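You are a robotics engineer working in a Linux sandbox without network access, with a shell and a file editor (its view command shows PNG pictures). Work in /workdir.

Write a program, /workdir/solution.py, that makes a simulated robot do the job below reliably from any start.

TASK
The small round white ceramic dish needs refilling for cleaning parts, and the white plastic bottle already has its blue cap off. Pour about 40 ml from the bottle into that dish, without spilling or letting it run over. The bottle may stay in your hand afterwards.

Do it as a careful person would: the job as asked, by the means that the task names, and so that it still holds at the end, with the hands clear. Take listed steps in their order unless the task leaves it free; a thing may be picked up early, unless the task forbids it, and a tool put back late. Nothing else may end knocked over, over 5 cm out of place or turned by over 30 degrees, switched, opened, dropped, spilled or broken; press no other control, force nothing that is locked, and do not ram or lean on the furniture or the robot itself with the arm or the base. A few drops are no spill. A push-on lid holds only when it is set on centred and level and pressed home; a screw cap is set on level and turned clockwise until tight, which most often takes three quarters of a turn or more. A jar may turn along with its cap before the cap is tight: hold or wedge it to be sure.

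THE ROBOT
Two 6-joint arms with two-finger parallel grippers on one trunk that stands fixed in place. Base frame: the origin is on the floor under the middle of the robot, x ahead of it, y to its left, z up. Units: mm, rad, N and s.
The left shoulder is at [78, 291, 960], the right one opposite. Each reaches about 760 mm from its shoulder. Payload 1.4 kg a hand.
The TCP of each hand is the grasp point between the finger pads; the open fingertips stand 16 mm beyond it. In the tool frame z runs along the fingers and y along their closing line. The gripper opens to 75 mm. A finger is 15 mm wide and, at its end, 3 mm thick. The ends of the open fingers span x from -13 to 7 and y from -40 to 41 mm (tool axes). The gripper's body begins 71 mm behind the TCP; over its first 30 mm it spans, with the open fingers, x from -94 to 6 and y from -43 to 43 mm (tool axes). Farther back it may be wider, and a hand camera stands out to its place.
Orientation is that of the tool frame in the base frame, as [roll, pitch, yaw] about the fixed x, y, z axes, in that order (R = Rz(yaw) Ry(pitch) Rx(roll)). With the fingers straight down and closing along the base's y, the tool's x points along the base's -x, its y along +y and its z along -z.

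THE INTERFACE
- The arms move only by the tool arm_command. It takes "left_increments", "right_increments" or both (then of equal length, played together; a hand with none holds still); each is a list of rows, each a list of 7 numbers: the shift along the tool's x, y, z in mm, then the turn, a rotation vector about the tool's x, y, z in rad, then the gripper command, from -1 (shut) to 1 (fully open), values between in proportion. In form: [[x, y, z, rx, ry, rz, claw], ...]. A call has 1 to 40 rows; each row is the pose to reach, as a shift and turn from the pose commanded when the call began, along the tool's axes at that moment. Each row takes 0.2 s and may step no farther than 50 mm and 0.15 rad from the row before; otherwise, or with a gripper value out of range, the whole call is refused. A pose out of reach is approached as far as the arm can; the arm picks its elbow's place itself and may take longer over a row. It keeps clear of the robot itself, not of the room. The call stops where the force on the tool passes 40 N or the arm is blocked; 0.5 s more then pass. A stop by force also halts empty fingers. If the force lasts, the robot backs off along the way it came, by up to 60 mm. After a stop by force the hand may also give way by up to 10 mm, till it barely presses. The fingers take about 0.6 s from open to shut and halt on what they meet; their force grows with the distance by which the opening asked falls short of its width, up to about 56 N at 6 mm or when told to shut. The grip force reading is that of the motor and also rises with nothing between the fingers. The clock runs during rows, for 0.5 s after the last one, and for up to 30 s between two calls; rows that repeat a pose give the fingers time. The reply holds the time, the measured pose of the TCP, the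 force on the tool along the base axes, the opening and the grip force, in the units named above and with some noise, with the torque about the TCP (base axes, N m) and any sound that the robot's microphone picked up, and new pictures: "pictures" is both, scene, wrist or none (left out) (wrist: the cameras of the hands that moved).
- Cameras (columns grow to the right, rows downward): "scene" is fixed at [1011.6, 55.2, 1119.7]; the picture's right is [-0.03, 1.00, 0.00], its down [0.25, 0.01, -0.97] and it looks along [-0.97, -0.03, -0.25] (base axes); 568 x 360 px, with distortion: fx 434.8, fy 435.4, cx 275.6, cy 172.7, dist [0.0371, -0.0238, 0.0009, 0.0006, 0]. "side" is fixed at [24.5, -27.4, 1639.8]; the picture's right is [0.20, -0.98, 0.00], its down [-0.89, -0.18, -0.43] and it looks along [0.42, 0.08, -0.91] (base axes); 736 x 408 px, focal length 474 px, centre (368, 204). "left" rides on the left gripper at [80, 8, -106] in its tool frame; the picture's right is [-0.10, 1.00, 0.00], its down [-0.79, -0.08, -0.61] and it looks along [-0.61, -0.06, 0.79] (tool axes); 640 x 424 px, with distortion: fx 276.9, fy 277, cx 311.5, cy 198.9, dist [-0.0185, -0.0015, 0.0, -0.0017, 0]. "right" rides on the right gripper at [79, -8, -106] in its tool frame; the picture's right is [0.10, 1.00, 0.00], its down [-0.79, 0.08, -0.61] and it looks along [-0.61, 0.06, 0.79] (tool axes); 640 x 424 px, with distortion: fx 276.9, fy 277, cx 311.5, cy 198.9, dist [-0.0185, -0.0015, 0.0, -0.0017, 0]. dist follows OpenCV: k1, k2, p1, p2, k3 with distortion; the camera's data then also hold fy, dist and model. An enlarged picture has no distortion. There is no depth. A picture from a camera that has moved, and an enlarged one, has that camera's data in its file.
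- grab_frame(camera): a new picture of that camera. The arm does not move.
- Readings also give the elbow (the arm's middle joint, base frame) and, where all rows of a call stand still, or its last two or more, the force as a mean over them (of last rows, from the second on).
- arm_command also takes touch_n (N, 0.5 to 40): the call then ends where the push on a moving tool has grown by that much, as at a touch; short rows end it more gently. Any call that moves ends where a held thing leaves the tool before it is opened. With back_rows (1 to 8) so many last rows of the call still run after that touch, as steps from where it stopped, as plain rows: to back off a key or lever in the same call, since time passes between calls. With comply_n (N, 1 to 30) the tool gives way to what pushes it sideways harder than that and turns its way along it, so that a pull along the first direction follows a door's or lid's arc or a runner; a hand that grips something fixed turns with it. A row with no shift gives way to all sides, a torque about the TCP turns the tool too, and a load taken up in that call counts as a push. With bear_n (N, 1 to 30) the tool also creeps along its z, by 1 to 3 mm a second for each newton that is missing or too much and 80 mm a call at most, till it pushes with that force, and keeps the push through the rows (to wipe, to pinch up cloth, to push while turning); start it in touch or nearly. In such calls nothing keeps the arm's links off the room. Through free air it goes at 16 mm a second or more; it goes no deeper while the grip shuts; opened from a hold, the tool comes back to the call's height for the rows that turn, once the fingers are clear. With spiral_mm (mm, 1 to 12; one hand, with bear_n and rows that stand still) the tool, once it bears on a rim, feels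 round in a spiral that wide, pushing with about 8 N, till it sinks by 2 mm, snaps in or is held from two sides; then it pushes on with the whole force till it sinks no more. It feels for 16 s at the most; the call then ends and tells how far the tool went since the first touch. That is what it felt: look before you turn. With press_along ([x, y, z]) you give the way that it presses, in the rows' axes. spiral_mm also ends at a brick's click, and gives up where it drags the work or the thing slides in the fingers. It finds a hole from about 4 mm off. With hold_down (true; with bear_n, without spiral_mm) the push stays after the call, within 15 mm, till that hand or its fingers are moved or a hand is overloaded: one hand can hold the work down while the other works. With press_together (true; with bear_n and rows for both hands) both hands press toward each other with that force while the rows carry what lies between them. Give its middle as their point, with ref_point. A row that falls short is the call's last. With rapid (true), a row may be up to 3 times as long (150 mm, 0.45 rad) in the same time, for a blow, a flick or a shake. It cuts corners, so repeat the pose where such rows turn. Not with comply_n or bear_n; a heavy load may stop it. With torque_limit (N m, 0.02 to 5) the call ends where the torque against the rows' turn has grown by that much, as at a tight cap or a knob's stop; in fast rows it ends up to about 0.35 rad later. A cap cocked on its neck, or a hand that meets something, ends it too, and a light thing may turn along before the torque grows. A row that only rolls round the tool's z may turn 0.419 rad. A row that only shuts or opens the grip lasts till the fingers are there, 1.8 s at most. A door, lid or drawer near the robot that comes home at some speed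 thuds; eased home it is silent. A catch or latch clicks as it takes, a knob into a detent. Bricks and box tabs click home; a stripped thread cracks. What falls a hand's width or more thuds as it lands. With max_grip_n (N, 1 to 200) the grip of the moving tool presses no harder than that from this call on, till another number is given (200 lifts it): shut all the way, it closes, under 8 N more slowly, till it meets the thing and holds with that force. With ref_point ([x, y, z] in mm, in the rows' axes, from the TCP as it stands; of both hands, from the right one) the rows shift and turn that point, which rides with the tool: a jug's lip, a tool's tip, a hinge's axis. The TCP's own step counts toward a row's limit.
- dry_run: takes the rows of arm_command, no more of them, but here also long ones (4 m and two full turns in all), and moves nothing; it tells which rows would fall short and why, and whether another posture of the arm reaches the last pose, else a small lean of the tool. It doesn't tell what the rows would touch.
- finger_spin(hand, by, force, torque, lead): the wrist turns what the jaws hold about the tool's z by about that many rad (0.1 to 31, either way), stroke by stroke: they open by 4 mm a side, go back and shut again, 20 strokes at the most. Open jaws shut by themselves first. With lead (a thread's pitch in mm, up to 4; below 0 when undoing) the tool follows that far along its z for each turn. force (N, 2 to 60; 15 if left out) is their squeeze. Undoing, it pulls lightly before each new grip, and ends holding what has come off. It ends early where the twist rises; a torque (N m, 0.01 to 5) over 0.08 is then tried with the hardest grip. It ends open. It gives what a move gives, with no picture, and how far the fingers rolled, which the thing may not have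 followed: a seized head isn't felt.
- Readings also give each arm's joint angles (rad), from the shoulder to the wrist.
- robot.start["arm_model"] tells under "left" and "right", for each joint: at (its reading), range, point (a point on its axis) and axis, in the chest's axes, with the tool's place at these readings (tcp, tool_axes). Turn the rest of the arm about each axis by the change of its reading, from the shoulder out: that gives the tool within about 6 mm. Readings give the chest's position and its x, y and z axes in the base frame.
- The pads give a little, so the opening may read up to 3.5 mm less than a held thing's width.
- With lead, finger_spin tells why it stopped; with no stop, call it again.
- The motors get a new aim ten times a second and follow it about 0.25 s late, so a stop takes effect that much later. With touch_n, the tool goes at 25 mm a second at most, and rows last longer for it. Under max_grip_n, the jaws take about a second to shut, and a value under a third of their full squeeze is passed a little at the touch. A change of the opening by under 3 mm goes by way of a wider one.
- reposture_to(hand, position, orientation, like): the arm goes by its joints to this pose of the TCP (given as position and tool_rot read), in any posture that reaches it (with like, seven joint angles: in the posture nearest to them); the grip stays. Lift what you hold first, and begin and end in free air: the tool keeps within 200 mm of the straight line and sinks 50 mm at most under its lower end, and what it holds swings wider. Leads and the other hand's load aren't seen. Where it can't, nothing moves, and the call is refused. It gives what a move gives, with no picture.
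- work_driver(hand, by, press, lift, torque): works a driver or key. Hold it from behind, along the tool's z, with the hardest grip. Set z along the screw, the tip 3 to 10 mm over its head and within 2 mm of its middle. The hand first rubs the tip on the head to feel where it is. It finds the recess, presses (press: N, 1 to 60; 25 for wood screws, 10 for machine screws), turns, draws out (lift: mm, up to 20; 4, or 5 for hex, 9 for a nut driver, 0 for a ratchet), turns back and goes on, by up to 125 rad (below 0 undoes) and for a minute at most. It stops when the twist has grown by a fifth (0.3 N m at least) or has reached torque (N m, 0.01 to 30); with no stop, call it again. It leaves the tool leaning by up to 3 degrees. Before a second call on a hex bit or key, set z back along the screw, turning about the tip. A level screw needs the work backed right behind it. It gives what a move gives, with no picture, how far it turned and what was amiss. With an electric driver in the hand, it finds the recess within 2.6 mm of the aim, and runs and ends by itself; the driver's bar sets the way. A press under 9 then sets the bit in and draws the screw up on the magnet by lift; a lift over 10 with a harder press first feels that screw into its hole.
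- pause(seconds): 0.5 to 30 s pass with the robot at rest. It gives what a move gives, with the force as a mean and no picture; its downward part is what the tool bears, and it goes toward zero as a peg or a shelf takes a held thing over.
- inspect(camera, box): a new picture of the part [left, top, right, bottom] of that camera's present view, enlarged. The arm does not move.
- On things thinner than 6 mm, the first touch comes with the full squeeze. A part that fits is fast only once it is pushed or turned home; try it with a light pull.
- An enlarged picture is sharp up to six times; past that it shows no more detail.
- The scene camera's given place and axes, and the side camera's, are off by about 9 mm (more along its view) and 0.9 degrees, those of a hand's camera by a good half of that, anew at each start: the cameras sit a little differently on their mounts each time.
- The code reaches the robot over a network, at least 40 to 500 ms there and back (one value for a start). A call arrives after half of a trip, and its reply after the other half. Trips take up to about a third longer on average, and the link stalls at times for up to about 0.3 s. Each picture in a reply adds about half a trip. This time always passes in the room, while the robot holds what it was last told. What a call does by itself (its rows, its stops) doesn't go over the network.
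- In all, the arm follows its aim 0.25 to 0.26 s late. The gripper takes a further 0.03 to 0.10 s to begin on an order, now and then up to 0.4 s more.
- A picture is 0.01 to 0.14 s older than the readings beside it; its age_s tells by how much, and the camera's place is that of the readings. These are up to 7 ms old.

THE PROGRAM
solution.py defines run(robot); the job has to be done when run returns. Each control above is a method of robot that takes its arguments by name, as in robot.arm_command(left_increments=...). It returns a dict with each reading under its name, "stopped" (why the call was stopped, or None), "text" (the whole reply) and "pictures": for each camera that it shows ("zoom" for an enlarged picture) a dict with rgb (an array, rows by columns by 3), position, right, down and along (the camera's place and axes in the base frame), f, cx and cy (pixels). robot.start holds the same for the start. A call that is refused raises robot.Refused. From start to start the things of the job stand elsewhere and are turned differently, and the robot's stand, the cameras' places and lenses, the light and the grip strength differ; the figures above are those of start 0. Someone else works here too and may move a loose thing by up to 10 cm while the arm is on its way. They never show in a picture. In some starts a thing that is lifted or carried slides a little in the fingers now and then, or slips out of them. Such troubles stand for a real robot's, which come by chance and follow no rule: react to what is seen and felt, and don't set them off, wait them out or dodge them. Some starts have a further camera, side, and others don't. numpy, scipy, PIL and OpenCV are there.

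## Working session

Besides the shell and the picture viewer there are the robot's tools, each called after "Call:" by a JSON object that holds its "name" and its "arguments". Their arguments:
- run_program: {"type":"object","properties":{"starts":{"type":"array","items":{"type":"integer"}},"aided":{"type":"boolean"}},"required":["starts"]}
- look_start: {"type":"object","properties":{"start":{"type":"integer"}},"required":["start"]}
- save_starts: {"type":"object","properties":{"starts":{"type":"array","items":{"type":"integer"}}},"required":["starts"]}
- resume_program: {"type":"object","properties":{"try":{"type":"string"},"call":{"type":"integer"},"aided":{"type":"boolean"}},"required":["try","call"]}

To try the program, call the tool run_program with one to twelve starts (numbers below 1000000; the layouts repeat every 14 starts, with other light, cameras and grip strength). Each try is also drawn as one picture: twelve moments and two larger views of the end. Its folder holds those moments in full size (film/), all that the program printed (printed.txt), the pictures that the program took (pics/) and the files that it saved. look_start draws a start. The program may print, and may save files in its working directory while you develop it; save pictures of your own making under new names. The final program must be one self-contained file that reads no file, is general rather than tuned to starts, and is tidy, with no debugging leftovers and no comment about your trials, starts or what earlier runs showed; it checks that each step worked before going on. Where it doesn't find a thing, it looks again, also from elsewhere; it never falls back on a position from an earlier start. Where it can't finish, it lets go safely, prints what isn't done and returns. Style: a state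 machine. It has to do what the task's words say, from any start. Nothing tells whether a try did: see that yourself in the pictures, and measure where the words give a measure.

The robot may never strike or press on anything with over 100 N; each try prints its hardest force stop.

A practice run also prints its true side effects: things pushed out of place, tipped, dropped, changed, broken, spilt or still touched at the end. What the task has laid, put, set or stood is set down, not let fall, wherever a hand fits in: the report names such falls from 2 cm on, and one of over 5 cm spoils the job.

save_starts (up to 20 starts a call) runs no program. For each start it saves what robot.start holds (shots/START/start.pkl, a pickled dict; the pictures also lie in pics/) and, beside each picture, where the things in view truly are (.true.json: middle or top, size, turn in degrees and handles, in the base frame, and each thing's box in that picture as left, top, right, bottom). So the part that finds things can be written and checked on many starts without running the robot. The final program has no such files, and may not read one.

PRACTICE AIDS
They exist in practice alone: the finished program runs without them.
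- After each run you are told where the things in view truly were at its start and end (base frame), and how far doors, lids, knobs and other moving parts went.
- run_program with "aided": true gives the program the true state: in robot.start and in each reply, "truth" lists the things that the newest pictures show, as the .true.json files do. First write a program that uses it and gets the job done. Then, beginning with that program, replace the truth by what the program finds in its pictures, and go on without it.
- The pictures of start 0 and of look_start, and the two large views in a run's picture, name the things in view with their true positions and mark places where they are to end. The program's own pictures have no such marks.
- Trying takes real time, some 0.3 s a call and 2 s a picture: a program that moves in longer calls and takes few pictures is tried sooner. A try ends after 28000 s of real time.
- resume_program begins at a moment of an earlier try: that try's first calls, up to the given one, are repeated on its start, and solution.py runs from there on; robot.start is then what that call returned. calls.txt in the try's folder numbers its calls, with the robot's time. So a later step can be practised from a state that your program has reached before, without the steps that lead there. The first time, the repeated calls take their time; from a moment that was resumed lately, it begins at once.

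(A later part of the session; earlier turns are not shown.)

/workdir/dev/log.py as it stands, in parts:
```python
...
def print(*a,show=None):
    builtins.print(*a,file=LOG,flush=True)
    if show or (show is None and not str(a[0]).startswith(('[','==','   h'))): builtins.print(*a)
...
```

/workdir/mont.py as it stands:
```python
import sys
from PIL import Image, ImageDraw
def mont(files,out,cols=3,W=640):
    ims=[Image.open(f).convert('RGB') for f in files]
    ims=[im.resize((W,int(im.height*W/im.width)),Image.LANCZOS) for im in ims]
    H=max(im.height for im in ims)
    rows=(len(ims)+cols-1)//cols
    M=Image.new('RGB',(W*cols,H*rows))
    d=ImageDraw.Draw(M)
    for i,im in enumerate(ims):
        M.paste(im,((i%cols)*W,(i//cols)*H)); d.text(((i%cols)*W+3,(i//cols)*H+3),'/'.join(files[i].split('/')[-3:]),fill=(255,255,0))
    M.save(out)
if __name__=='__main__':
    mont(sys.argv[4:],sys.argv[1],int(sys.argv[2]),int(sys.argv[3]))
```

Call:
{"name": "run_program", "arguments": {"starts": [20,21,22,23,24,25,26,27], "aided": true}}

```text
start 20: the program ran to its end; ended at 380 s after 414 calls; force stops 0; side effects: alcohol bottle tipped; spilled 47 ml or g; something was spilt; picture: runs/015_start20/film.png
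truly, at the start (base frame, mm): alcohol bottle middle [692.0, -28.0, 841.0], turned -62.0 degrees; cleaning dish middle [605.0, 30.0, 794.0], turned 166.0 degrees
truly, at the end (base frame, mm): alcohol bottle middle [692.0, -8.0, 802.0], turned -1.0 degrees; cleaning dish middle [605.0, 30.0, 794.0], turned 166.0 degrees; alcohol bottle cap middle [650.0, 220.0, 787.0], turned 90.0 degrees
truly, parts that move: arm switch turns from -16 (shut) to 16 (open) degrees: -16 at the start, -16 to -16 on the way, -16 at the end; transmitter model wheel turns from 0 (shut) to 360 (open) degrees: -0 at the start, -0 to -0 on the way, -0 at the end
  plan right -1.55 grasp [24.2 30. ] pour [122.4 -60. ] 11.5 [ 0.1  0.8  1.1  0.6  0.6 -1.7]
Trouble in step grasp: the right arm stopped: stopped in row 5 (right hand): the held thing left the tool; the commanded pose is now the measured one.
   SHORT right hand out of reach, approached as far as the arm can row 1 (row 1: the arm is stretched; short by 18.0 mm and 0.07 rad) [0.115, 0.827, 0.0, 1.068, 0.572, 0.628, -1.649] [0.405, 1.33, 0.0, 0.302, 0.48, 1.567, -0.024]
Trouble in step set_down: the right arm stopped: out of reach.
Trouble in step look: the bottle is not to be seen.
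Trouble in step look: the bottle is not to be seen.
Trouble in step look: the bottle is not to be seen.
Trouble in step look: the bottle is not to be seen.
Trouble in step look: the bottle is not to be seen.
Trouble in step look: the bottle is not to be seen.
Not done: about 0 of 40 ml are poured into the dish.

start 21: the program ran to its end; ended at 133 s after 79 calls; force stops 0; side effects: spilled 39 ml or g; something was spilt; picture: runs/015_start21/film.png
truly, at the start (base frame, mm): alcohol bottle middle [395.0, 59.0, 841.0], turned 139.0 degrees; cleaning dish middle [460.0, -60.0, 794.0], turned 13.0 degrees; alcohol bottle cap middle [450.0, 170.0, 787.0], turned 90.0 degrees; capacitor middle [671.0, -201.0, 790.0], turned -170.0 degrees; orange right-turning propeller middle [661.0, -92.0, 783.0], turned -134.0 degrees
truly, at the end (base frame, mm): alcohol bottle middle [331.0, -178.0, 964.0], turned 65.0 degrees; cleaning dish middle [460.0, -60.0, 794.0], turned 13.0 degrees; capacitor middle [671.0, -201.0, 790.0], turned -170.0 degrees; purple flight battery middle [720.0, -345.0, 795.0], turned -92.0 degrees; battery charger plug middle [652.0, -510.0, 828.0], turned 90.0 degrees; battery lead middle [726.0, -261.0, 790.0]; spare battery connector middle [713.0, -203.0, 784.0], turned 131.0 degrees; battery lead middle [733.0, -261.0, 790.0]; orange right-turning propeller middle [661.0, -92.0, 783.0], turned -134.0 degrees; purple battery plug middle [739.0, -201.0, 784.0], turned 96.0 degrees; purple standoff middle [755.0, -204.0, 783.0], turned 90.0 degrees; battery charger cord middle [735.0, -488.0, 802.0]; alcohol bottle cap middle [450.0, 170.0, 787.0], turned 90.0 degrees; soldering station plug middle [652.0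, -610.0, 828.0], turned 90.0 degrees; charger start key middle [820.0, -365.0, 828.0], slid to -0.0 (shut 0.0, open 2.0); battery checker middle [845.0, -268.0, 793.0], turned 90.0 degrees
truly, parts that move: arm switch turns from -16 (shut) to 16 (open) degrees: -16 at the start, -16 to -16 on the way, -16 at the end; beeper switch turns from -16 (shut) to 16 (open) degrees: -16 at the start, -16 to -16 on the way, -16 at the end; charger start key slides from 0 (shut) to 2 (open) mm: -0 at the start, -0 to -0 on the way, -0 at the end
  plan left -0.97 grasp [-57.2  30. ] pour [ 17.1 -50. ] 8.5 [ 0.1  0.4  1.6  0.6  0.8 -1.7]
   SHORT every row is in reach  None None
   GAUGE 25.2 ml [0.108, 11.6] at 86.8
   SHORT every row is in reach  None None
   GAUGE 35.3 ml [0.095, 14.8] at 89.7
   SHORT every row is in reach  None None
   GAUGE 41.6 ml [0.093, 16.8] at 90.6
Done: the dish holds about 42 ml.

start 22: the program ran to its end; ended at 144 s after 83 calls; force stops 0; side effects: spilled 40 ml or g; something was spilt; picture: runs/015_start22/film.png
truly, at the start (base frame, mm): alcohol bottle middle [363.0, -67.0, 841.0], turned -128.0 degrees; cleaning dish middle [372.0, -213.0, 794.0], turned -55.0 degrees; alcohol bottle cap middle [400.0, 120.0, 787.0], turned 90.0 degrees; capacitor middle [621.0, -251.0, 790.0], turned -170.0 degrees
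truly, at the end (base frame, mm): alcohol bottle middle [456.0, -181.0, 952.0], turned -86.0 degrees; cleaning dish middle [372.0, -213.0, 794.0], turned -55.0 degrees; alcohol bottle cap middle [400.0, 120.0, 787.0], turned 90.0 degrees; capacitor middle [621.0, -251.0, 790.0], turned -170.0 degrees; orange right-turning propeller middle [611.0, -142.0, 783.0], turned -134.0 degrees; spare battery connector middle [663.0, -253.0, 784.0], turned 131.0 degrees; purple battery plug middle [689.0, -251.0, 784.0], turned 96.0 degrees; battery lead middle [676.0, -311.0, 790.0]; battery lead middle [684.0, -311.0, 790.0]; purple standoff middle [705.0, -254.0, 783.0], turned 90.0 degrees; orange left-turning propeller middle [626.0, 0.0, 783.0], turned -171.0 degrees; green left-turning propeller middle [715.0, -91.0, 783.0], turned 152.0 degrees; purple flight battery middle [670.0, -395.0, 795.0], turned -92.0 degrees; white parts tray middle [776.0, 124.0, 797.0], turned 92.0 degrees; red screwdriver middle [751.0, 214.0, 792.0], turned 175.0 degrees; green right-turning propeller middle [797.0, -187.0, 783.0], turned 115.0 degrees
truly, parts that move: transmitter model wheel turns from 0 (shut) to 360 (open) degrees: -0 at the start, -0 to -0 on the way, -0 at the end; throttle stick turns from -24 (shut) to 24 (open) degrees: -24 at the start, -24 to -24 on the way, -24 at the end; arm switch turns from -16 (shut) to 16 (open) degrees: -16 at the start, -16 to -16 on the way, -16 at the end; beeper switch turns from -16 (shut) to 16 (open) degrees: -16 at the start, -16 to -16 on the way, -16 at the end
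  plan right -1.08 grasp [65.2 30. ] pour [-32.5  20. ] 0.2 [ 0.6  0.7  1.   0.8  0.9 -1.3]
Trouble in step carry: the left camera doesn't show the bottle where it should be.
  plan right -1.02 grasp None pour [-45.  20.] 5.4 [ 0.6  0.6  1.3  0.5  0.9 -1. ]
   SHORT every row is in reach  None None
   GAUGE 20.2 ml [0.08, 10.0] at 86.8
   SHORT every row is in reach  None None
   GAUGE 40.0 ml [0.078, 16.3] at 90.6
Done: the dish holds about 40 ml.

start 23: the program ran to its end; ended at 156 s after 81 calls; force stops 0; side effects: spilled 38 ml or g; something was spilt; picture: runs/015_start23/film.png
truly, at the start (base frame, mm): alcohol bottle middle [437.0, -72.0, 841.0], turned 93.0 degrees; cleaning dish middle [420.0, -224.0, 794.0], turned 159.0 degrees; alcohol bottle cap middle [400.0, 120.0, 787.0], turned 90.0 degrees; capacitor middle [621.0, -251.0, 790.0], turned -170.0 degrees; orange right-turning propeller middle [611.0, -142.0, 783.0], turned -134.0 degrees
truly, at the end (base frame, mm): alcohol bottle middle [411.0, -88.0, 959.0], turned 30.0 degrees; cleaning dish middle [420.0, -224.0, 794.0], turned 159.0 degrees; alcohol bottle cap middle [400.0, 120.0, 787.0], turned 90.0 degrees; orange right-turning propeller middle [611.0, -142.0, 783.0], turned -134.0 degrees; orange left-turning propeller middle [626.0, 0.0, 783.0], turned -171.0 degrees; spare battery connector middle [663.0, -253.0, 784.0], turned 131.0 degrees; red screwdriver middle [751.0, 214.0, 792.0], turned 175.0 degrees; white parts tray middle [776.0, 124.0, 797.0], turned 92.0 degrees; green left-turning propeller middle [715.0, -91.0, 783.0], turned 152.0 degrees; purple battery plug middle [689.0, -251.0, 784.0], turned 96.0 degrees; battery lead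 middle [676.0, -311.0, 790.0]; battery lead middle [684.0, -311.0, 790.0]; steel tweezers middle [822.0, 279.0, 782.0], turned 96.0 degrees; transmitter model wheel middle [828.0, -21.0, 847.0], turned to -0.0 degrees (shut 0.0, open 360.0); purple flight battery middle [670.0, -395.0, 795.0], turned -92.0 degrees; pitch stick middle [851.0, 22.0, 822.0], turned to -0.1 degrees (shut 0.0, open 24.0)
truly, parts that move: transmitter model wheel turns from 0 (shut) to 360 (open) degrees: -0 at the start, -0 to -0 on the way, -0 at the end; pitch stick turns from 0 (shut) to 24 (open) degrees: -0.1 at the start, -0.1 to -0.1 on the way, -0.1 at the end; throttle stick turns from -24 (shut) to 24 (open) degrees: -24 at the start, -24 to -24 on the way, -24 at the end; beeper switch turns from -16 (shut) to 16 (open) degrees: -16 at the start, -16 to -16 on the way, -16 at the end; arm switch turns from -16 (shut) to 16 (open) degrees: -16 at the start, -16 to -16 on the way, -16 at the end; roll stick turns from 0 (shut) to 22 (open) degrees: -0 at the start, -0 to -0 on the way, -0 at the end
  plan right -1.14 grasp [32.1 30. ] pour [-31.3  20. ] 0.2 [ 0.5  0.6  1.3  0.4  0.7 -1.6]
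   SHORT every row is in reach  None None
   GAUGE 25.8 ml [0.047, 11.8] at 86.8
   SHORT every row is in reach  None None
   GAUGE 36.5 ml [0.049, 15.2] at 89.5
   SHORT every row is in reach  None None
   GAUGE 41.9 ml [0.046, 16.9] at 90.2
Done: the dish holds about 42 ml.

start 24: the program ran to its end; ended at 138 s after 72 calls; force stops 0; side effects: spilled 40 ml or g; something was spilt; picture: runs/015_start24/film.png
truly, at the start (base frame, mm): alcohol bottle middle [512.0, 82.0, 841.0], turned 130.0 degrees; cleaning dish middle [483.0, -110.0, 794.0], turned 115.0 degrees; alcohol bottle cap middle [450.0, 170.0, 787.0], turned 90.0 degrees
truly, at the end (base frame, mm): alcohol bottle middle [428.0, 31.0, 953.0], turned -156.0 degrees; cleaning dish middle [481.0, -111.0, 794.0], turned 117.0 degrees; alcohol bottle cap middle [450.0, 170.0, 787.0], turned 90.0 degrees; capacitor middle [671.0, -201.0, 790.0], turned -170.0 degrees; orange left-turning propeller middle [676.0, 50.0, 783.0], turned -171.0 degrees; battery charger plug middle [652.0, -510.0, 828.0], turned 90.0 degrees; purple flight battery middle [720.0, -345.0, 795.0], turned -92.0 degrees; orange right-turning propeller middle [661.0, -92.0, 783.0], turned -134.0 degrees; battery lead middle [726.0, -261.0, 790.0]; battery lead middle [734.0, -261.0, 790.0]; spare battery connector middle [713.0, -203.0, 784.0], turned 131.0 degrees; purple battery plug middle [739.0, -201.0, 784.0], turned 96.0 degrees; purple standoff middle [755.0, -204.0, 783.0], turned 90.0 degrees; battery charger cord middle [735.0, -488.0, 802.0]; soldering station plug middle [652.0, -610.0, 828.0], turned 90.0 degrees; charger start key middle [820.0, -365.0, 828.0], slid to -0.0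 (shut 0.0, open 2.0)
truly, parts that move: charger mode switch turns from -18 (shut) to 18 (open) degrees: -18 at the start, -18 to -18 on the way, -18 at the end; charge current dial turns from 0 (shut) to 120 (open) degrees: 0 at the start, 0 to 0 on the way, 0 at the end; charger start key slides from 0 (shut) to 2 (open) mm: -0 at the start, -0 to -0 on the way, -0 at the end; arm switch turns from -16 (shut) to 16 (open) degrees: -16 at the start, -16 to -16 on the way, -16 at the end
  plan left -1.39 grasp [-25.  30.] pour [-133.3   50. ] 8.5 [ 0.   0.8  1.1  1.   1.  -1.3]
   SHORT every row is in reach  None None
   GAUGE 27.4 ml [0.1, 12.3] at 86.8
   SHORT every row is in reach  None None
   GAUGE 40.6 ml [0.103, 16.5] at 89.2
Done: the dish holds about 41 ml.

start 25: the program crashed; ended at 118 s after 71 calls; force stops 0; side effects: spilled 40 ml or g; something was spilt; picture: runs/015_start25/film.png
truly, at the start (base frame, mm): alcohol bottle middle [474.0, 8.0, 841.0], turned 50.0 degrees; cleaning dish middle [477.0, -130.0, 794.0], turned -47.0 degrees; alcohol bottle cap middle [450.0, 120.0, 787.0], turned 90.0 degrees; orange right-turning propeller middle [661.0, -142.0, 783.0], turned -134.0 degrees; capacitor middle [671.0, -251.0, 790.0], turned -170.0 degrees
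truly, at the end (base frame, mm): alcohol bottle middle [373.0, -101.0, 955.0], turned -77.0 degrees; cleaning dish middle [476.0, -130.0, 794.0], turned -46.0 degrees; capacitor middle [671.0, -251.0, 790.0], turned -170.0 degrees; alcohol bottle cap middle [450.0, 120.0, 787.0], turned 90.0 degrees; spare battery connector middle [713.0, -253.0, 784.0], turned 131.0 degrees; battery lead middle [726.0, -311.0, 790.0]; purple flight battery middle [720.0, -395.0, 795.0], turned -92.0 degrees; battery lead middle [734.0, -311.0, 790.0]; orange right-turning propeller middle [661.0, -142.0, 783.0], turned -134.0 degrees; purple battery plug middle [739.0, -251.0, 784.0], turned 96.0 degrees; purple standoff middle [755.0, -254.0, 783.0], turned 90.0 degrees; orange left-turning propeller middle [676.0, 0.0, 783.0], turned -171.0 degrees; battery charger cord middle [735.0, -538.0, 802.0]; charger start key middle [820.0, -415.0, 828.0], slid to -0.0 (shut 0.0, open 2.0); battery checker middle [845.0, -318.0, 793.0], turned 90.0 degrees; green left-turning propeller middle [765.0, -91.0, 783.0], turned 152.0 degrees
truly, parts that move: arm switch turns from -16 (shut) to 16 (open) degrees: -16 at the start, -16 to -16 on the way, -16 at the end; transmitter model wheel turns from 0 (shut) to 360 (open) degrees: -0 at the start, -0 to -0 on the way, -0 at the end; charger start key slides from 0 (shut) to 2 (open) mm: -0 at the start, -0 to -0 on the way, -0 at the end
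  plan left -1.43 grasp [-34.7  30. ] pour [-135.3   60. ] 11.5 [ 0.   0.7  1.2  1.   0.9 -1.3]
   SHORT every row is in reach  None None
   GAUGE 25.5 ml [0.099, 11.7] at 86.8
   SHORT every row is in reach  None None
   GAUGE 40.3 ml [0.093, 16.4] at 89.6
Done: the dish holds about 40 ml.
   SHORT left hand out of reach, approached as far as the arm can row 11 (row 11: joint 6 at its end (1 is at the shoulder); short by 3.0 mm and 0.07 rad) [1.262, 0.808, 0.0, 1.817, -0.819, 2.77, -2.053] [-0.098, 0.356, 0.0, 1.435, 1.066, 1.253, -0.639]
Traceback (most recent call last):
  File "solution.py", line 1046, in run
    if 'after' in globals(): after(job)
                             ~~~~~^^^^^
  File "solution.py", line 1061, in after
    job.tip(60*DEGREE,40); job.tip(90*DEGREE,60); job.tip(128*DEGREE,75); SPY.pause(seconds=12)
                                                  ~~~~~~~^^^^^^^^^^^^^^^
  File "solution.py", line 974, in tip
    self.plan.pourer.follow(list(map(self.pose_at, tilts, lifts)), 120, spin, rest)
    ~~~~~~~~~~~~~~~~~~~~~~~^^^^^^^^^^^^^^^^^^^^^^^^^^^^^^^^^^^^^^^^^^^^^^^^^^^^^^^^
  File "solution.py", line 518, in follow
    raise Trouble(f"the {self.name} arm stopped: {reply['stopped'] or 'out of reach'}")
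<run_path>.Trouble: the left arm stopped: out of reach

start 26: the program ran to its end; ended at 160 s after 81 calls; force stops 0; side effects: spilled 38 ml or g; something was spilt; picture: runs/015_start26/film.png
truly, at the start (base frame, mm): alcohol bottle middle [444.0, -17.0, 841.0], turned -86.0 degrees; cleaning dish middle [457.0, -147.0, 794.0], turned -144.0 degrees; alcohol bottle cap middle [450.0, 170.0, 787.0], turned 90.0 degrees; capacitor middle [671.0, -201.0, 790.0], turned -170.0 degrees
truly, at the end (base frame, mm): alcohol bottle middle [334.0, -118.0, 955.0], turned -139.0 degrees; cleaning dish middle [457.0, -147.0, 794.0], turned -144.0 degrees; alcohol bottle cap middle [450.0, 170.0, 787.0], turned 90.0 degrees; orange left-turning propeller middle [676.0, 50.0, 783.0], turned -171.0 degrees; orange right-turning propeller middle [661.0, -92.0, 783.0], turned -134.0 degrees; capacitor middle [671.0, -201.0, 790.0], turned -170.0 degrees; white parts tray middle [826.0, 174.0, 797.0], turned 92.0 degrees; red screwdriver middle [801.0, 263.0, 792.0], turned 175.0 degrees; spare battery connector middle [713.0, -203.0, 784.0], turned 131.0 degrees; beeper switch middle [868.0, 86.0, 854.0], turned to -16.0 degrees (shut -16.0, open 16.0); purple battery plug middle [739.0, -201.0, 784.0], turned 96.0 degrees; battery lead middle [726.0, -261.0, 790.0]; battery lead middle [733.0, -261.0, 790.0]; green left-turning propeller middle [765.0, -42.0, 783.0], turned 152.0 degrees
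truly, parts that move: transmitter model wheel turns from 0 (shut) to 360 (open) degrees: -0 at the start, -0 to -0 on the way, -0 at the end; beeper switch turns from -16 (shut) to 16 (open) degrees: -16 at the start, -16 to -16 on the way, -16 at the end; arm switch turns from -16 (shut) to 16 (open) degrees: -16 at the start, -16 to -16 on the way, -16 at the end
  plan right -0.97 grasp [37.2 30. ] pour [-23.5  30. ] 3.6 [ 0.3  0.5  1.5  0.4  0.7 -1.6]
   SHORT every row is in reach  None None
   GAUGE 16.4 ml [0.073, 8.8] at 86.8
   SHORT every row is in reach  None None
   GAUGE 35.9 ml [0.071, 15.0] at 91.4
   SHORT every row is in reach  None None
   GAUGE 42.2 ml [0.071, 17.0] at 92.1
Done: the dish holds about 42 ml.

start 27: the program crashed; ended at 127 s after 69 calls; force stops 0; side effects: spilled 42 ml or g; something was spilt; picture: runs/015_start27/film.png
truly, at the start (base frame, mm): alcohol bottle middle [429.0, 76.0, 841.0], turned -42.0 degrees; cleaning dish middle [421.0, -194.0, 794.0], turned -158.0 degrees; alcohol bottle cap middle [400.0, 170.0, 787.0], turned 90.0 degrees; capacitor middle [621.0, -201.0, 790.0], turned -170.0 degrees; orange right-turning propeller middle [611.0, -92.0, 783.0], turned -134.0 degrees
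truly, at the end (base frame, mm): alcohol bottle middle [353.0, -176.0, 955.0], turned -25.0 degrees; cleaning dish middle [420.0, -195.0, 794.0], turned -158.0 degrees; battery charger plug middle [602.0, -510.0, 828.0], turned 90.0 degrees; capacitor middle [621.0, -201.0, 790.0], turned -170.0 degrees; purple flight battery middle [670.0, -345.0, 795.0], turned -92.0 degrees; battery lead middle [676.0, -261.0, 790.0]; battery lead middle [683.0, -261.0, 790.0]; spare battery connector middle [663.0, -203.0, 784.0], turned 131.0 degrees; orange right-turning propeller middle [611.0, -92.0, 783.0], turned -134.0 degrees; purple battery plug middle [689.0, -201.0, 784.0], turned 96.0 degrees; battery charger cord middle [685.0, -488.0, 802.0]; purple standoff middle [705.0, -204.0, 783.0], turned 90.0 degrees; soldering station plug middle [602.0, -610.0, 828.0], turned 90.0 degrees; charger start key middle [770.0, -365.0, 828.0], slid to -0.0 (shut 0.0, open 2.0); alcohol bottle cap middle [400.0, 170.0, 787.0], turned 90.0 degrees; battery charger middle [790.0, -400.0, 809.0], turned 90.0 degrees
truly, parts that move: charger start key slides from 0 (shut) to 2 (open) mm: -0 at the start, -0 to -0 on the way, -0 at the end
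  plan left -1.22 grasp [-30.2  30. ] pour [-143.6   60. ] 11.5 [-0.1  0.7  1.1  1.2  0.9 -1.6]
   SHORT every row is in reach  None None
   GAUGE 23.9 ml [0.109, 11.2] at 86.8
   SHORT every row is in reach  None None
   GAUGE 38.1 ml [0.116, 15.7] at 89.9
Done: the dish holds about 38 ml.
   SHORT left hand out of reach, approached as far as the arm can row 11 (row 11: joint 6 at its end (1 is at the shoulder); short by 3.0 mm and 0.087 rad) [1.318, 0.92, 0.0, 1.567, -0.674, 2.691, -2.002] [-0.129, 0.356, 0.0, 1.419, 1.194, 1.239, -0.822]
Traceback (most recent call last):
  File "solution.py", line 1046, in run
    if 'after' in globals(): after(job)
                             ~~~~~^^^^^
  File "solution.py", line 1061, in after
    job.tip(60*DEGREE,40); job.tip(90*DEGREE,60); job.tip(128*DEGREE,75); SPY.pause(seconds=12)
                                                  ~~~~~~~^^^^^^^^^^^^^^^
  File "solution.py", line 974, in tip
    self.plan.pourer.follow(list(map(self.pose_at, tilts, lifts)), 120, spin, rest)
    ~~~~~~~~~~~~~~~~~~~~~~~^^^^^^^^^^^^^^^^^^^^^^^^^^^^^^^^^^^^^^^^^^^^^^^^^^^^^^^^
  File "solution.py", line 518, in follow
    raise Trouble(f"the {self.name} arm stopped: {reply['stopped'] or 'out of reach'}")
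<run_path>.Trouble: the left arm stopped: out of reach
```

```bash
cd /workdir; head -40 runs/015_start20/log.txt | cut -c1-230; sed -n 20,45p runs/015_start20/calls.txt | cut -c1-250
```

```text
[ mount left [ 0.8 -6.1  2.1]
[ mount right [ 3.8 -4.1 -1. ]
== look [2 0s]
[4 0s] scene dish q=0.96 mid [587.7  35.2 796.5] d [2.7 2.7 2.5] tilt 0.7 dax 0.7 | [605, 30, 794] 0
[6 0s] scene bottle q=0.96 mid [674.4 -24.4 843.4] d [1.9 3.1 2.1] tilt 0.5 dax 0.5 | [692, -28, 841] 0
== choose [6 0s]
  plan right -1.55 grasp [24.2 30. ] pour [122.4 -60. ] 11.5 [ 0.1  0.8  1.1  0.6  0.6 -1.7]
== watch [6 0s]
[9 24s] left dish q=0.89 mid [621.1  26.4 797.9] d [33.5 -8.8  3.9] tilt 5.8 dax 5.8 | [605, 30, 794] 0
== reach [9 24s]
[12 28s] right bottle q=0.86 mid [693.6 -35.5 828.1] d [ 19.3 -11.7 -13.2] tilt 4.0 dax 4.0 | [692, -28, 841] 0
[17 34s] right bottle q=0.60 mid [699.2 -30.9 829.5] d [5.6 4.6 1.4] tilt 8.3 dax 4.3 | [692, -28, 841] 0
[22 38s] right bottle q=0.47 mid [699.1 -27.2 832.4] d [-0.   3.7  2.9] tilt 5.5 dax 2.9 | [692, -28, 841] 0
== grasp [25 42s]
[26 42s] right bottle q=0.62 mid [703.2 -25.4 834.2] d [4.1 1.8 1.8] tilt 4.0 dax 1.4 | [692, -28, 841] 0
Trouble in step grasp: the right arm stopped: stopped in row 5 (right hand): the held thing left the tool; the commanded pose is now the measured one.
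== recover [28 48s]
== set_down [28 48s]
   SHORT right hand out of reach, approached as far as the arm can row 1 (row 1: the arm is stretched; short by 18.0 mm and 0.07 rad) [0.115, 0.827, 0.0, 1.068, 0.572, 0.628, -1.649] [0.405, 1.33, 0.0, 0.302, 0.48, 1.567, -0.024]
Trouble in step set_down: the right arm stopped: out of reach.
== recover [30 51s]
== withdraw [30 51s]
== look [36 70s]
[38 70s] scene dish q=0.96 mid [587.8  35.3 796.6] d [2.8 2.8 2.6] tilt 0.7 dax 0.7 | [605, 30, 794] 0
[40 70s] scene bottle q=0.00 mid [ 467.8 -473.5  844.6] d [7.8 6.5 3.3] tilt 0.3 dax 0.3 | [692, -8, 802] 90
[41 70s] scene bottle q=0.26 mid [472.5 213.8 807.9] d [-40.   -6.2 -33.4] tilt 3.2 dax 3.2 | [692, -8, 802] 90
[42 70s] scene bottle q=0.23 mid [517.8 135.  848.1] d [7.8 2.5 6.8] tilt 2.9 dax 2.9 | [692, -8, 802] 90
[44 70s] side bottle q=0.13 mid [369.  102.8 741.9] d [ 11.5   5.3 -99.4] tilt 8.7 dax 8.7 | [692, -8, 802] 90
[45 70s] side bottle q=0.31 mid [599.3  43.9 833.9] d [ 1.8 -3.6 -7.4] tilt 5.6 dax 5.6 | [692, -8, 802] 90
[46 70s] side bottle q=0.43 mid [543.9 419.1 693.8] d [  38.9   34.1 -147.5] tilt 0.2 dax 0.2 | [692, -8, 802] 90
[49 81s] left bottle q=0.24 mid [732.5  64.9 846.5] d [15.  -7.6  5.2] tilt 5.1 dax 5.1 | [692, -8, 802] 90
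[50 81s] left bottle q=0.22 mid [ 347.9 -357.7  813. ] d [  7.9 -45.2 -28.3] tilt 4.2 dax 4.2 | [692, -8, 802] 90
[51 81s] left bottle q=0.14 mid [ 728.5 -434.3  838.7] d [ 3.5 -1.8 -2.6] tilt 3.9 dax 3.9 | [692, -8, 802] 90
[53 81s] scene bottle q=0.00 mid [ 459.4 -484.4  842.2] d [-0.6 -4.4  0.9] tilt 0.3 dax 0.3 | [692, -8, 802] 90
[54 81s] scene bottle q=0.26 mid [473.6 214.  808.8] d [-38.9  -6.  -32.5] tilt 3.2 dax 3.2 | [692, -8, 802] 90
[55 81s] scene bottle q=0.23 mid [533.5 140.4 861.3] d [23.5  7.9 20. ] tilt 2.1 dax 2.1 | [692, -8, 802] 90
[57 81s] side bottle q=0.31 mid [597.   43.9 840.1] d [-0.5 -3.6 -1.2] tilt 5.5 dax 5.5 | [692, -8, 802] 90
[58 81s] side bottle q=0.42 mid [543.1 418.4 712.7] d [  38.1   33.4 -128.6] tilt 3.7 dax 3.7 | [692, -8, 802] 90
[59 81s] side bottle q=0.13 mid [380.5 294.7 709.7] d [  20.5   22.2 -131.6] tilt 2.2 dax 2.2 | [692, -8, 802] 90
[62 91s] right bottle q=0.28 mid [444.9 133.5 813.6] d [ 19.9  28.5 -27.7] tilt 3.2 dax 3.2 | [692, -8, 802] 90
20 37.9 s arm_command
21 38.0 s grab_frame
22 38.2 s inspect
23 40.2 s arm_command
24 41.2 s arm_command
25 42.3 s arm_command
26 42.4 s grab_frame
27 45.9 s arm_command
28 48.3 s arm_command
29 50.0 s arm_command
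30 50.9 s arm_command
31 53.3 s arm_command
32 56.0 s arm_command
33 57.8 s arm_command
34 60.2 s arm_command
35 63.3 s arm_command
36 70.1 s arm_command
37 70.2 s grab_frame
38 71.4 s inspect
39 71.9 s grab_frame
40 73.0 s inspect
41 73.6 s inspect
42 74.2 s inspect
43 74.6 s grab_frame
44 76.3 s inspect
45 76.9 s inspect
```

View /workdir/runs/015_start20/film.png

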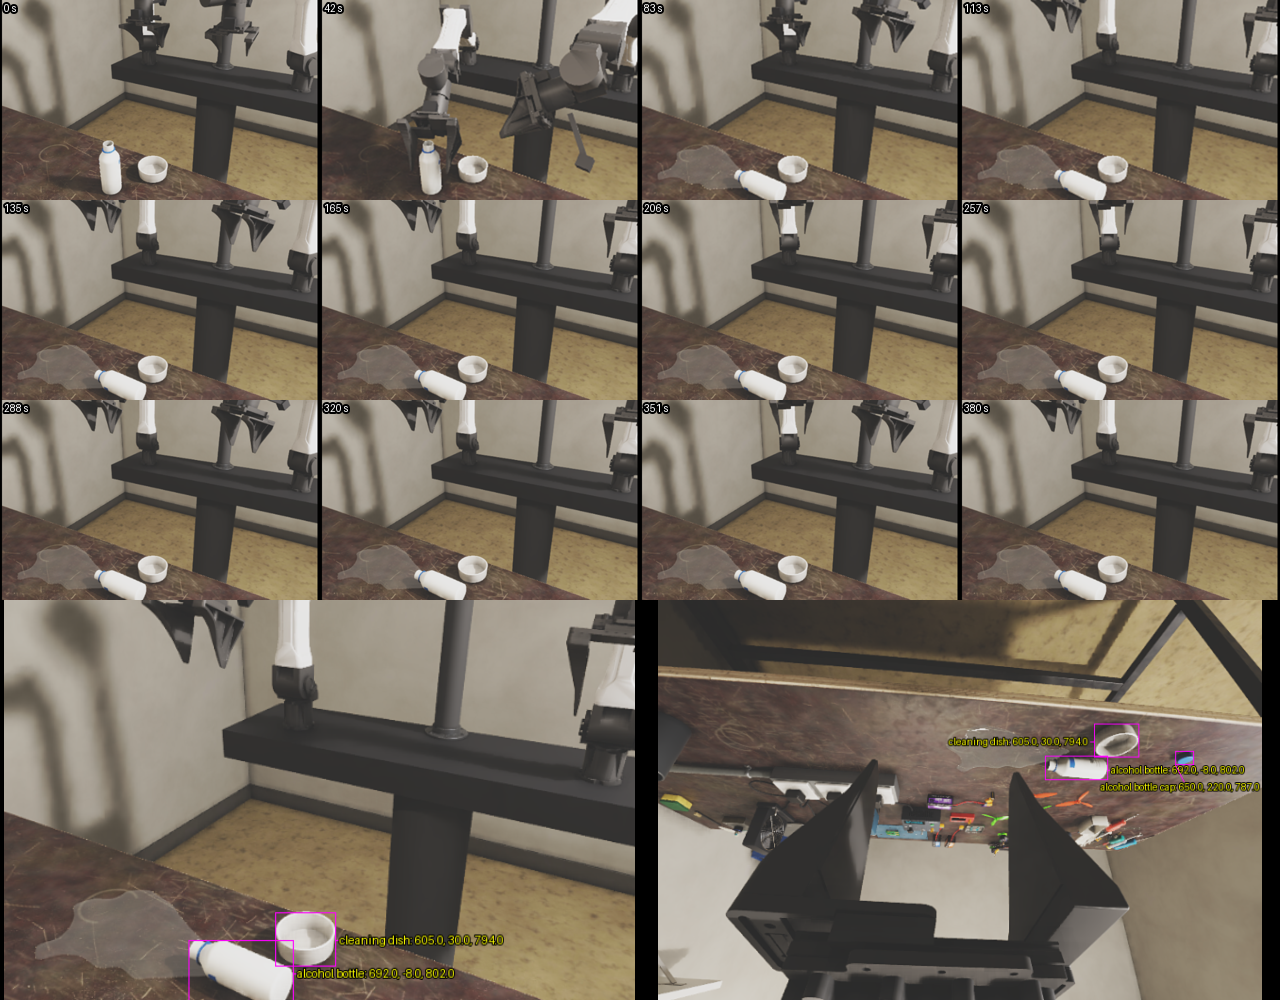

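```bash
cd /workdir; cat > solution.py <<'E'
import cv2, numpy as np
def run(robot):
    print(robot.start['text'][:1500])
    def snap(tag):
        for c in ('scene','right','left'):
            r=robot.grab_frame(camera=c); cv2.imwrite(f'{tag}_{c}.png',r['pictures'][c]['rgb'][...,::-1])
        print(tag,[(t['name'],t['centre'],t.get('tilt')) for t in r.get('truth',[]) if t['name']=='alcohol bottle'])
    snap('a')
    r=robot.pause(seconds=2); print(r['right_opening'],r['right_gripper_force'],r['right_position'])
    snap('b')
E
```

```text
(no output)
```

Call:
{"name": "resume_program", "arguments": {"try": "015_start20", "call": 28, "aided": true}}

```text
start 20: the program ran to its end; ended at 52 s after 7 calls; force stops 0; side effects: none; picture: runs/016_start20/film.png
truly, at the start (base frame, mm): alcohol bottle middle [692.0, -28.0, 841.0], turned -62.0 degrees; cleaning dish middle [605.0, 30.0, 794.0], turned 166.0 degrees
truly, at the end (base frame, mm): alcohol bottle middle [692.0, -21.0, 841.0], turned -56.0 degrees; cleaning dish middle [605.0, 30.0, 794.0], turned 166.0 degrees; alcohol bottle cap middle [650.0, 220.0, 787.0], turned 90.0 degrees; orange right-turning propeller middle [861.0, -42.0, 783.0], turned -134.0 degrees; capacitor middle [871.0, -151.0, 790.0], turned -170.0 degrees; orange left-turning propeller middle [876.0, 100.0, 783.0], turned -171.0 degrees; spare battery connector middle [913.0, -153.0, 784.0], turned 131.0 degrees; purple battery plug middle [939.0, -150.0, 784.0], turned 96.0 degrees; green left-turning propeller middle [965.0, 9.0, 783.0], turned 152.0 degrees; purple standoff middle [955.0, -154.0, 783.0], turned 90.0 degrees; battery lead middle [926.0, -211.0, 790.0]; battery lead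 middle [934.0, -211.0, 790.0]; purple flight battery middle [920.0, -295.0, 795.0], turned -92.0 degrees; green right-turning propeller middle [1047.0, -87.0, 783.0], turned 115.0 degrees; transmitter model wheel middle [1077.0, 79.0, 847.0], turned to -0.0 degrees (shut 0.0, open 360.0); battery checker middle [1045.0, -218.0, 793.0], turned 90.0 degrees
truly, parts that move: transmitter model wheel turns from 0 (shut) to 360 (open) degrees: -0 at the start, -0 to -0 on the way, -0 at the end; throttle stick turns from -24 (shut) to 24 (open) degrees: -24 at the start, -24 to -24 on the way, -24 at the end
time: 48.3
left_position: [641.1, 124.1, 957.0]
left_tool_rot: [2.173, 0.622, 0.691]
left_contact_force: [-0.1, 0.9, 0.2]
left_moment: [0.02, 0.0, -0.02]
left_opening: 0.0
left_gripper_force: 40.8
left_joint angles: [0.113, 0.827, 0.0, 1.068, 0.572, 0.628, -1.649]
left_elbow: [273.5, 276.1, 1138.8]
right_position: [703.9, -24.1, 907.9]
right_tool_rot: [-3.108, 0.995, -2.695]
right_contact_force: [2.5, -0.2, -0.1]
right_moment: [-0.02, 0.06, 0.05]
right_opening: 13.2
right_gripper_force: 0.2
right_joint angles: [0.405, 1.321, 0.0, 0.29, 0.536, 1.569, -0.023]
right_elbow: [314.2, -193.0, 1023.0]
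right joints allow a turn about the tool's z of: [2.094, -1.92]
chest position: [0.1, -0.0, 959.9]
chest axes: [[1.0, 0.0, 0.0], [0.0, 1.0, 0.0], [0.0, 0.0, 1.0]]
stopped in row 5 (right hand): the held thing left the tool; the commanded pose is now the measured one
a [('alcohol bottle', [692.0, -21.0, 841.0], 0)]
0.0 40.8 [703.5, -24.5, 909.0]
b [('alcohol bottle', [692.0, -21.0, 841.0], 0)]
```

```bash
cd /workdir; python3 mont.py /tmp/m2.png 3 640 runs/016_start20/b_scene.png runs/016_start20/b_right.png runs/016_start20/b_left.png; cat runs/015_start22/log.txt | head -30 | cut -c1-200
```

```text
[ mount left [-6.   1.9 -7.1]
[ mount right [-0.  -6.   1.9]
== look [2 0s]
[4 0s] scene dish q=0.89 mid [ 379.4 -228.8  805.8] d [21.9 26.2 11.8] tilt 0.7 dax 0.7 | [372, -213, 794] 0
[6 0s] scene bottle q=0.88 mid [369.  -81.2 852.6] d [26.5 21.3 11.3] tilt 0.8 dax 0.8 | [363, -67, 841] 0
== choose [6 0s]
  plan right -1.08 grasp [65.2 30. ] pour [-32.5  20. ] 0.2 [ 0.6  0.7  1.   0.8  0.9 -1.3]
== watch [6 0s]
[9 19s] left dish q=0.97 mid [ 361.  -221.6  805.6] d [-18.5   7.3  11.6] tilt 3.6 dax 3.6 | [372, -213, 794] 0
== reach [9 19s]
[12 23s] right bottle q=0.81 mid [362.3 -58.4 844.1] d [-7.5 22.8  2.8] tilt 1.6 dax 1.6 | [363, -67, 841] 0
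[17 27s] right bottle q=0.65 mid [366.5 -61.1 846.3] d [ 4.1 -2.7  2.1] tilt 6.4 dax 5.4 | [363, -67, 841] 0
[20 29s] right bottle q=0.65 mid [366.  -60.4 844.8] d [-0.4  0.7 -1.5] tilt 3.6 dax 3.1 | [363, -67, 841] 0
== grasp [21 31s]
[22 31s] right bottle q=0.62 mid [366.3 -61.4 844.3] d [ 0.2 -1.  -0.5] tilt 2.2 dax 3.0 | [363, -67, 841] 0
== check_hold [25 37s]
[26 37s] right bottle q=0.64 mid [365.2 -62.9 892. ] d [-3.1 -3.  -2.4] tilt 2.4 dax 0.9 | [362, -67, 890] 0
   hold [ 6.3 -0.  70.6] [ 0.1 34.5  0. ] 42.1
== carry [26 37s]
[28 37s] left dish q=0.99 mid [ 374.5 -216.1  793.8] d [ 0.2  0.1 -0.2] tilt 0.0 dax 0.0 | [372, -213, 794] 0
== align [30 46s]
== check_hold [30 46s]
[31 46s] right bottle q=0.68 mid [ 329.8 -182.3  886. ] d [-0.7 -0.  -0.3] tilt 56.8 dax 0.4 | [330, -183, 886] 57
   hold [ 6.4  0.3 71.3] [ 0.1 34.1  0. ] 42.1
[33 46s] left dish q=0.97 mid [ 374.6 -216.   793.8] d [0.1 0.1 0. ] tilt 0.0 dax 0.0 | [372, -213, 794] 0
[34 46s] left bottle q=0.31 mid [ 308.  -203.3  872.1] d [-17.8 -17.8  -8.8] tilt 57.1 dax 2.3 | [330, -183, 886] 57
[35 46s] left bottle q=0.30 mid [ 308.5 -203.   872.3] d [-17.3 -17.4  -8.6] tilt 57.0 dax 2.2 | [330, -183, 886] 57
Trouble in step carry: the left camera doesn't show the bottle where it should be.
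== recover [35 46s]
== look [36 52s]
```

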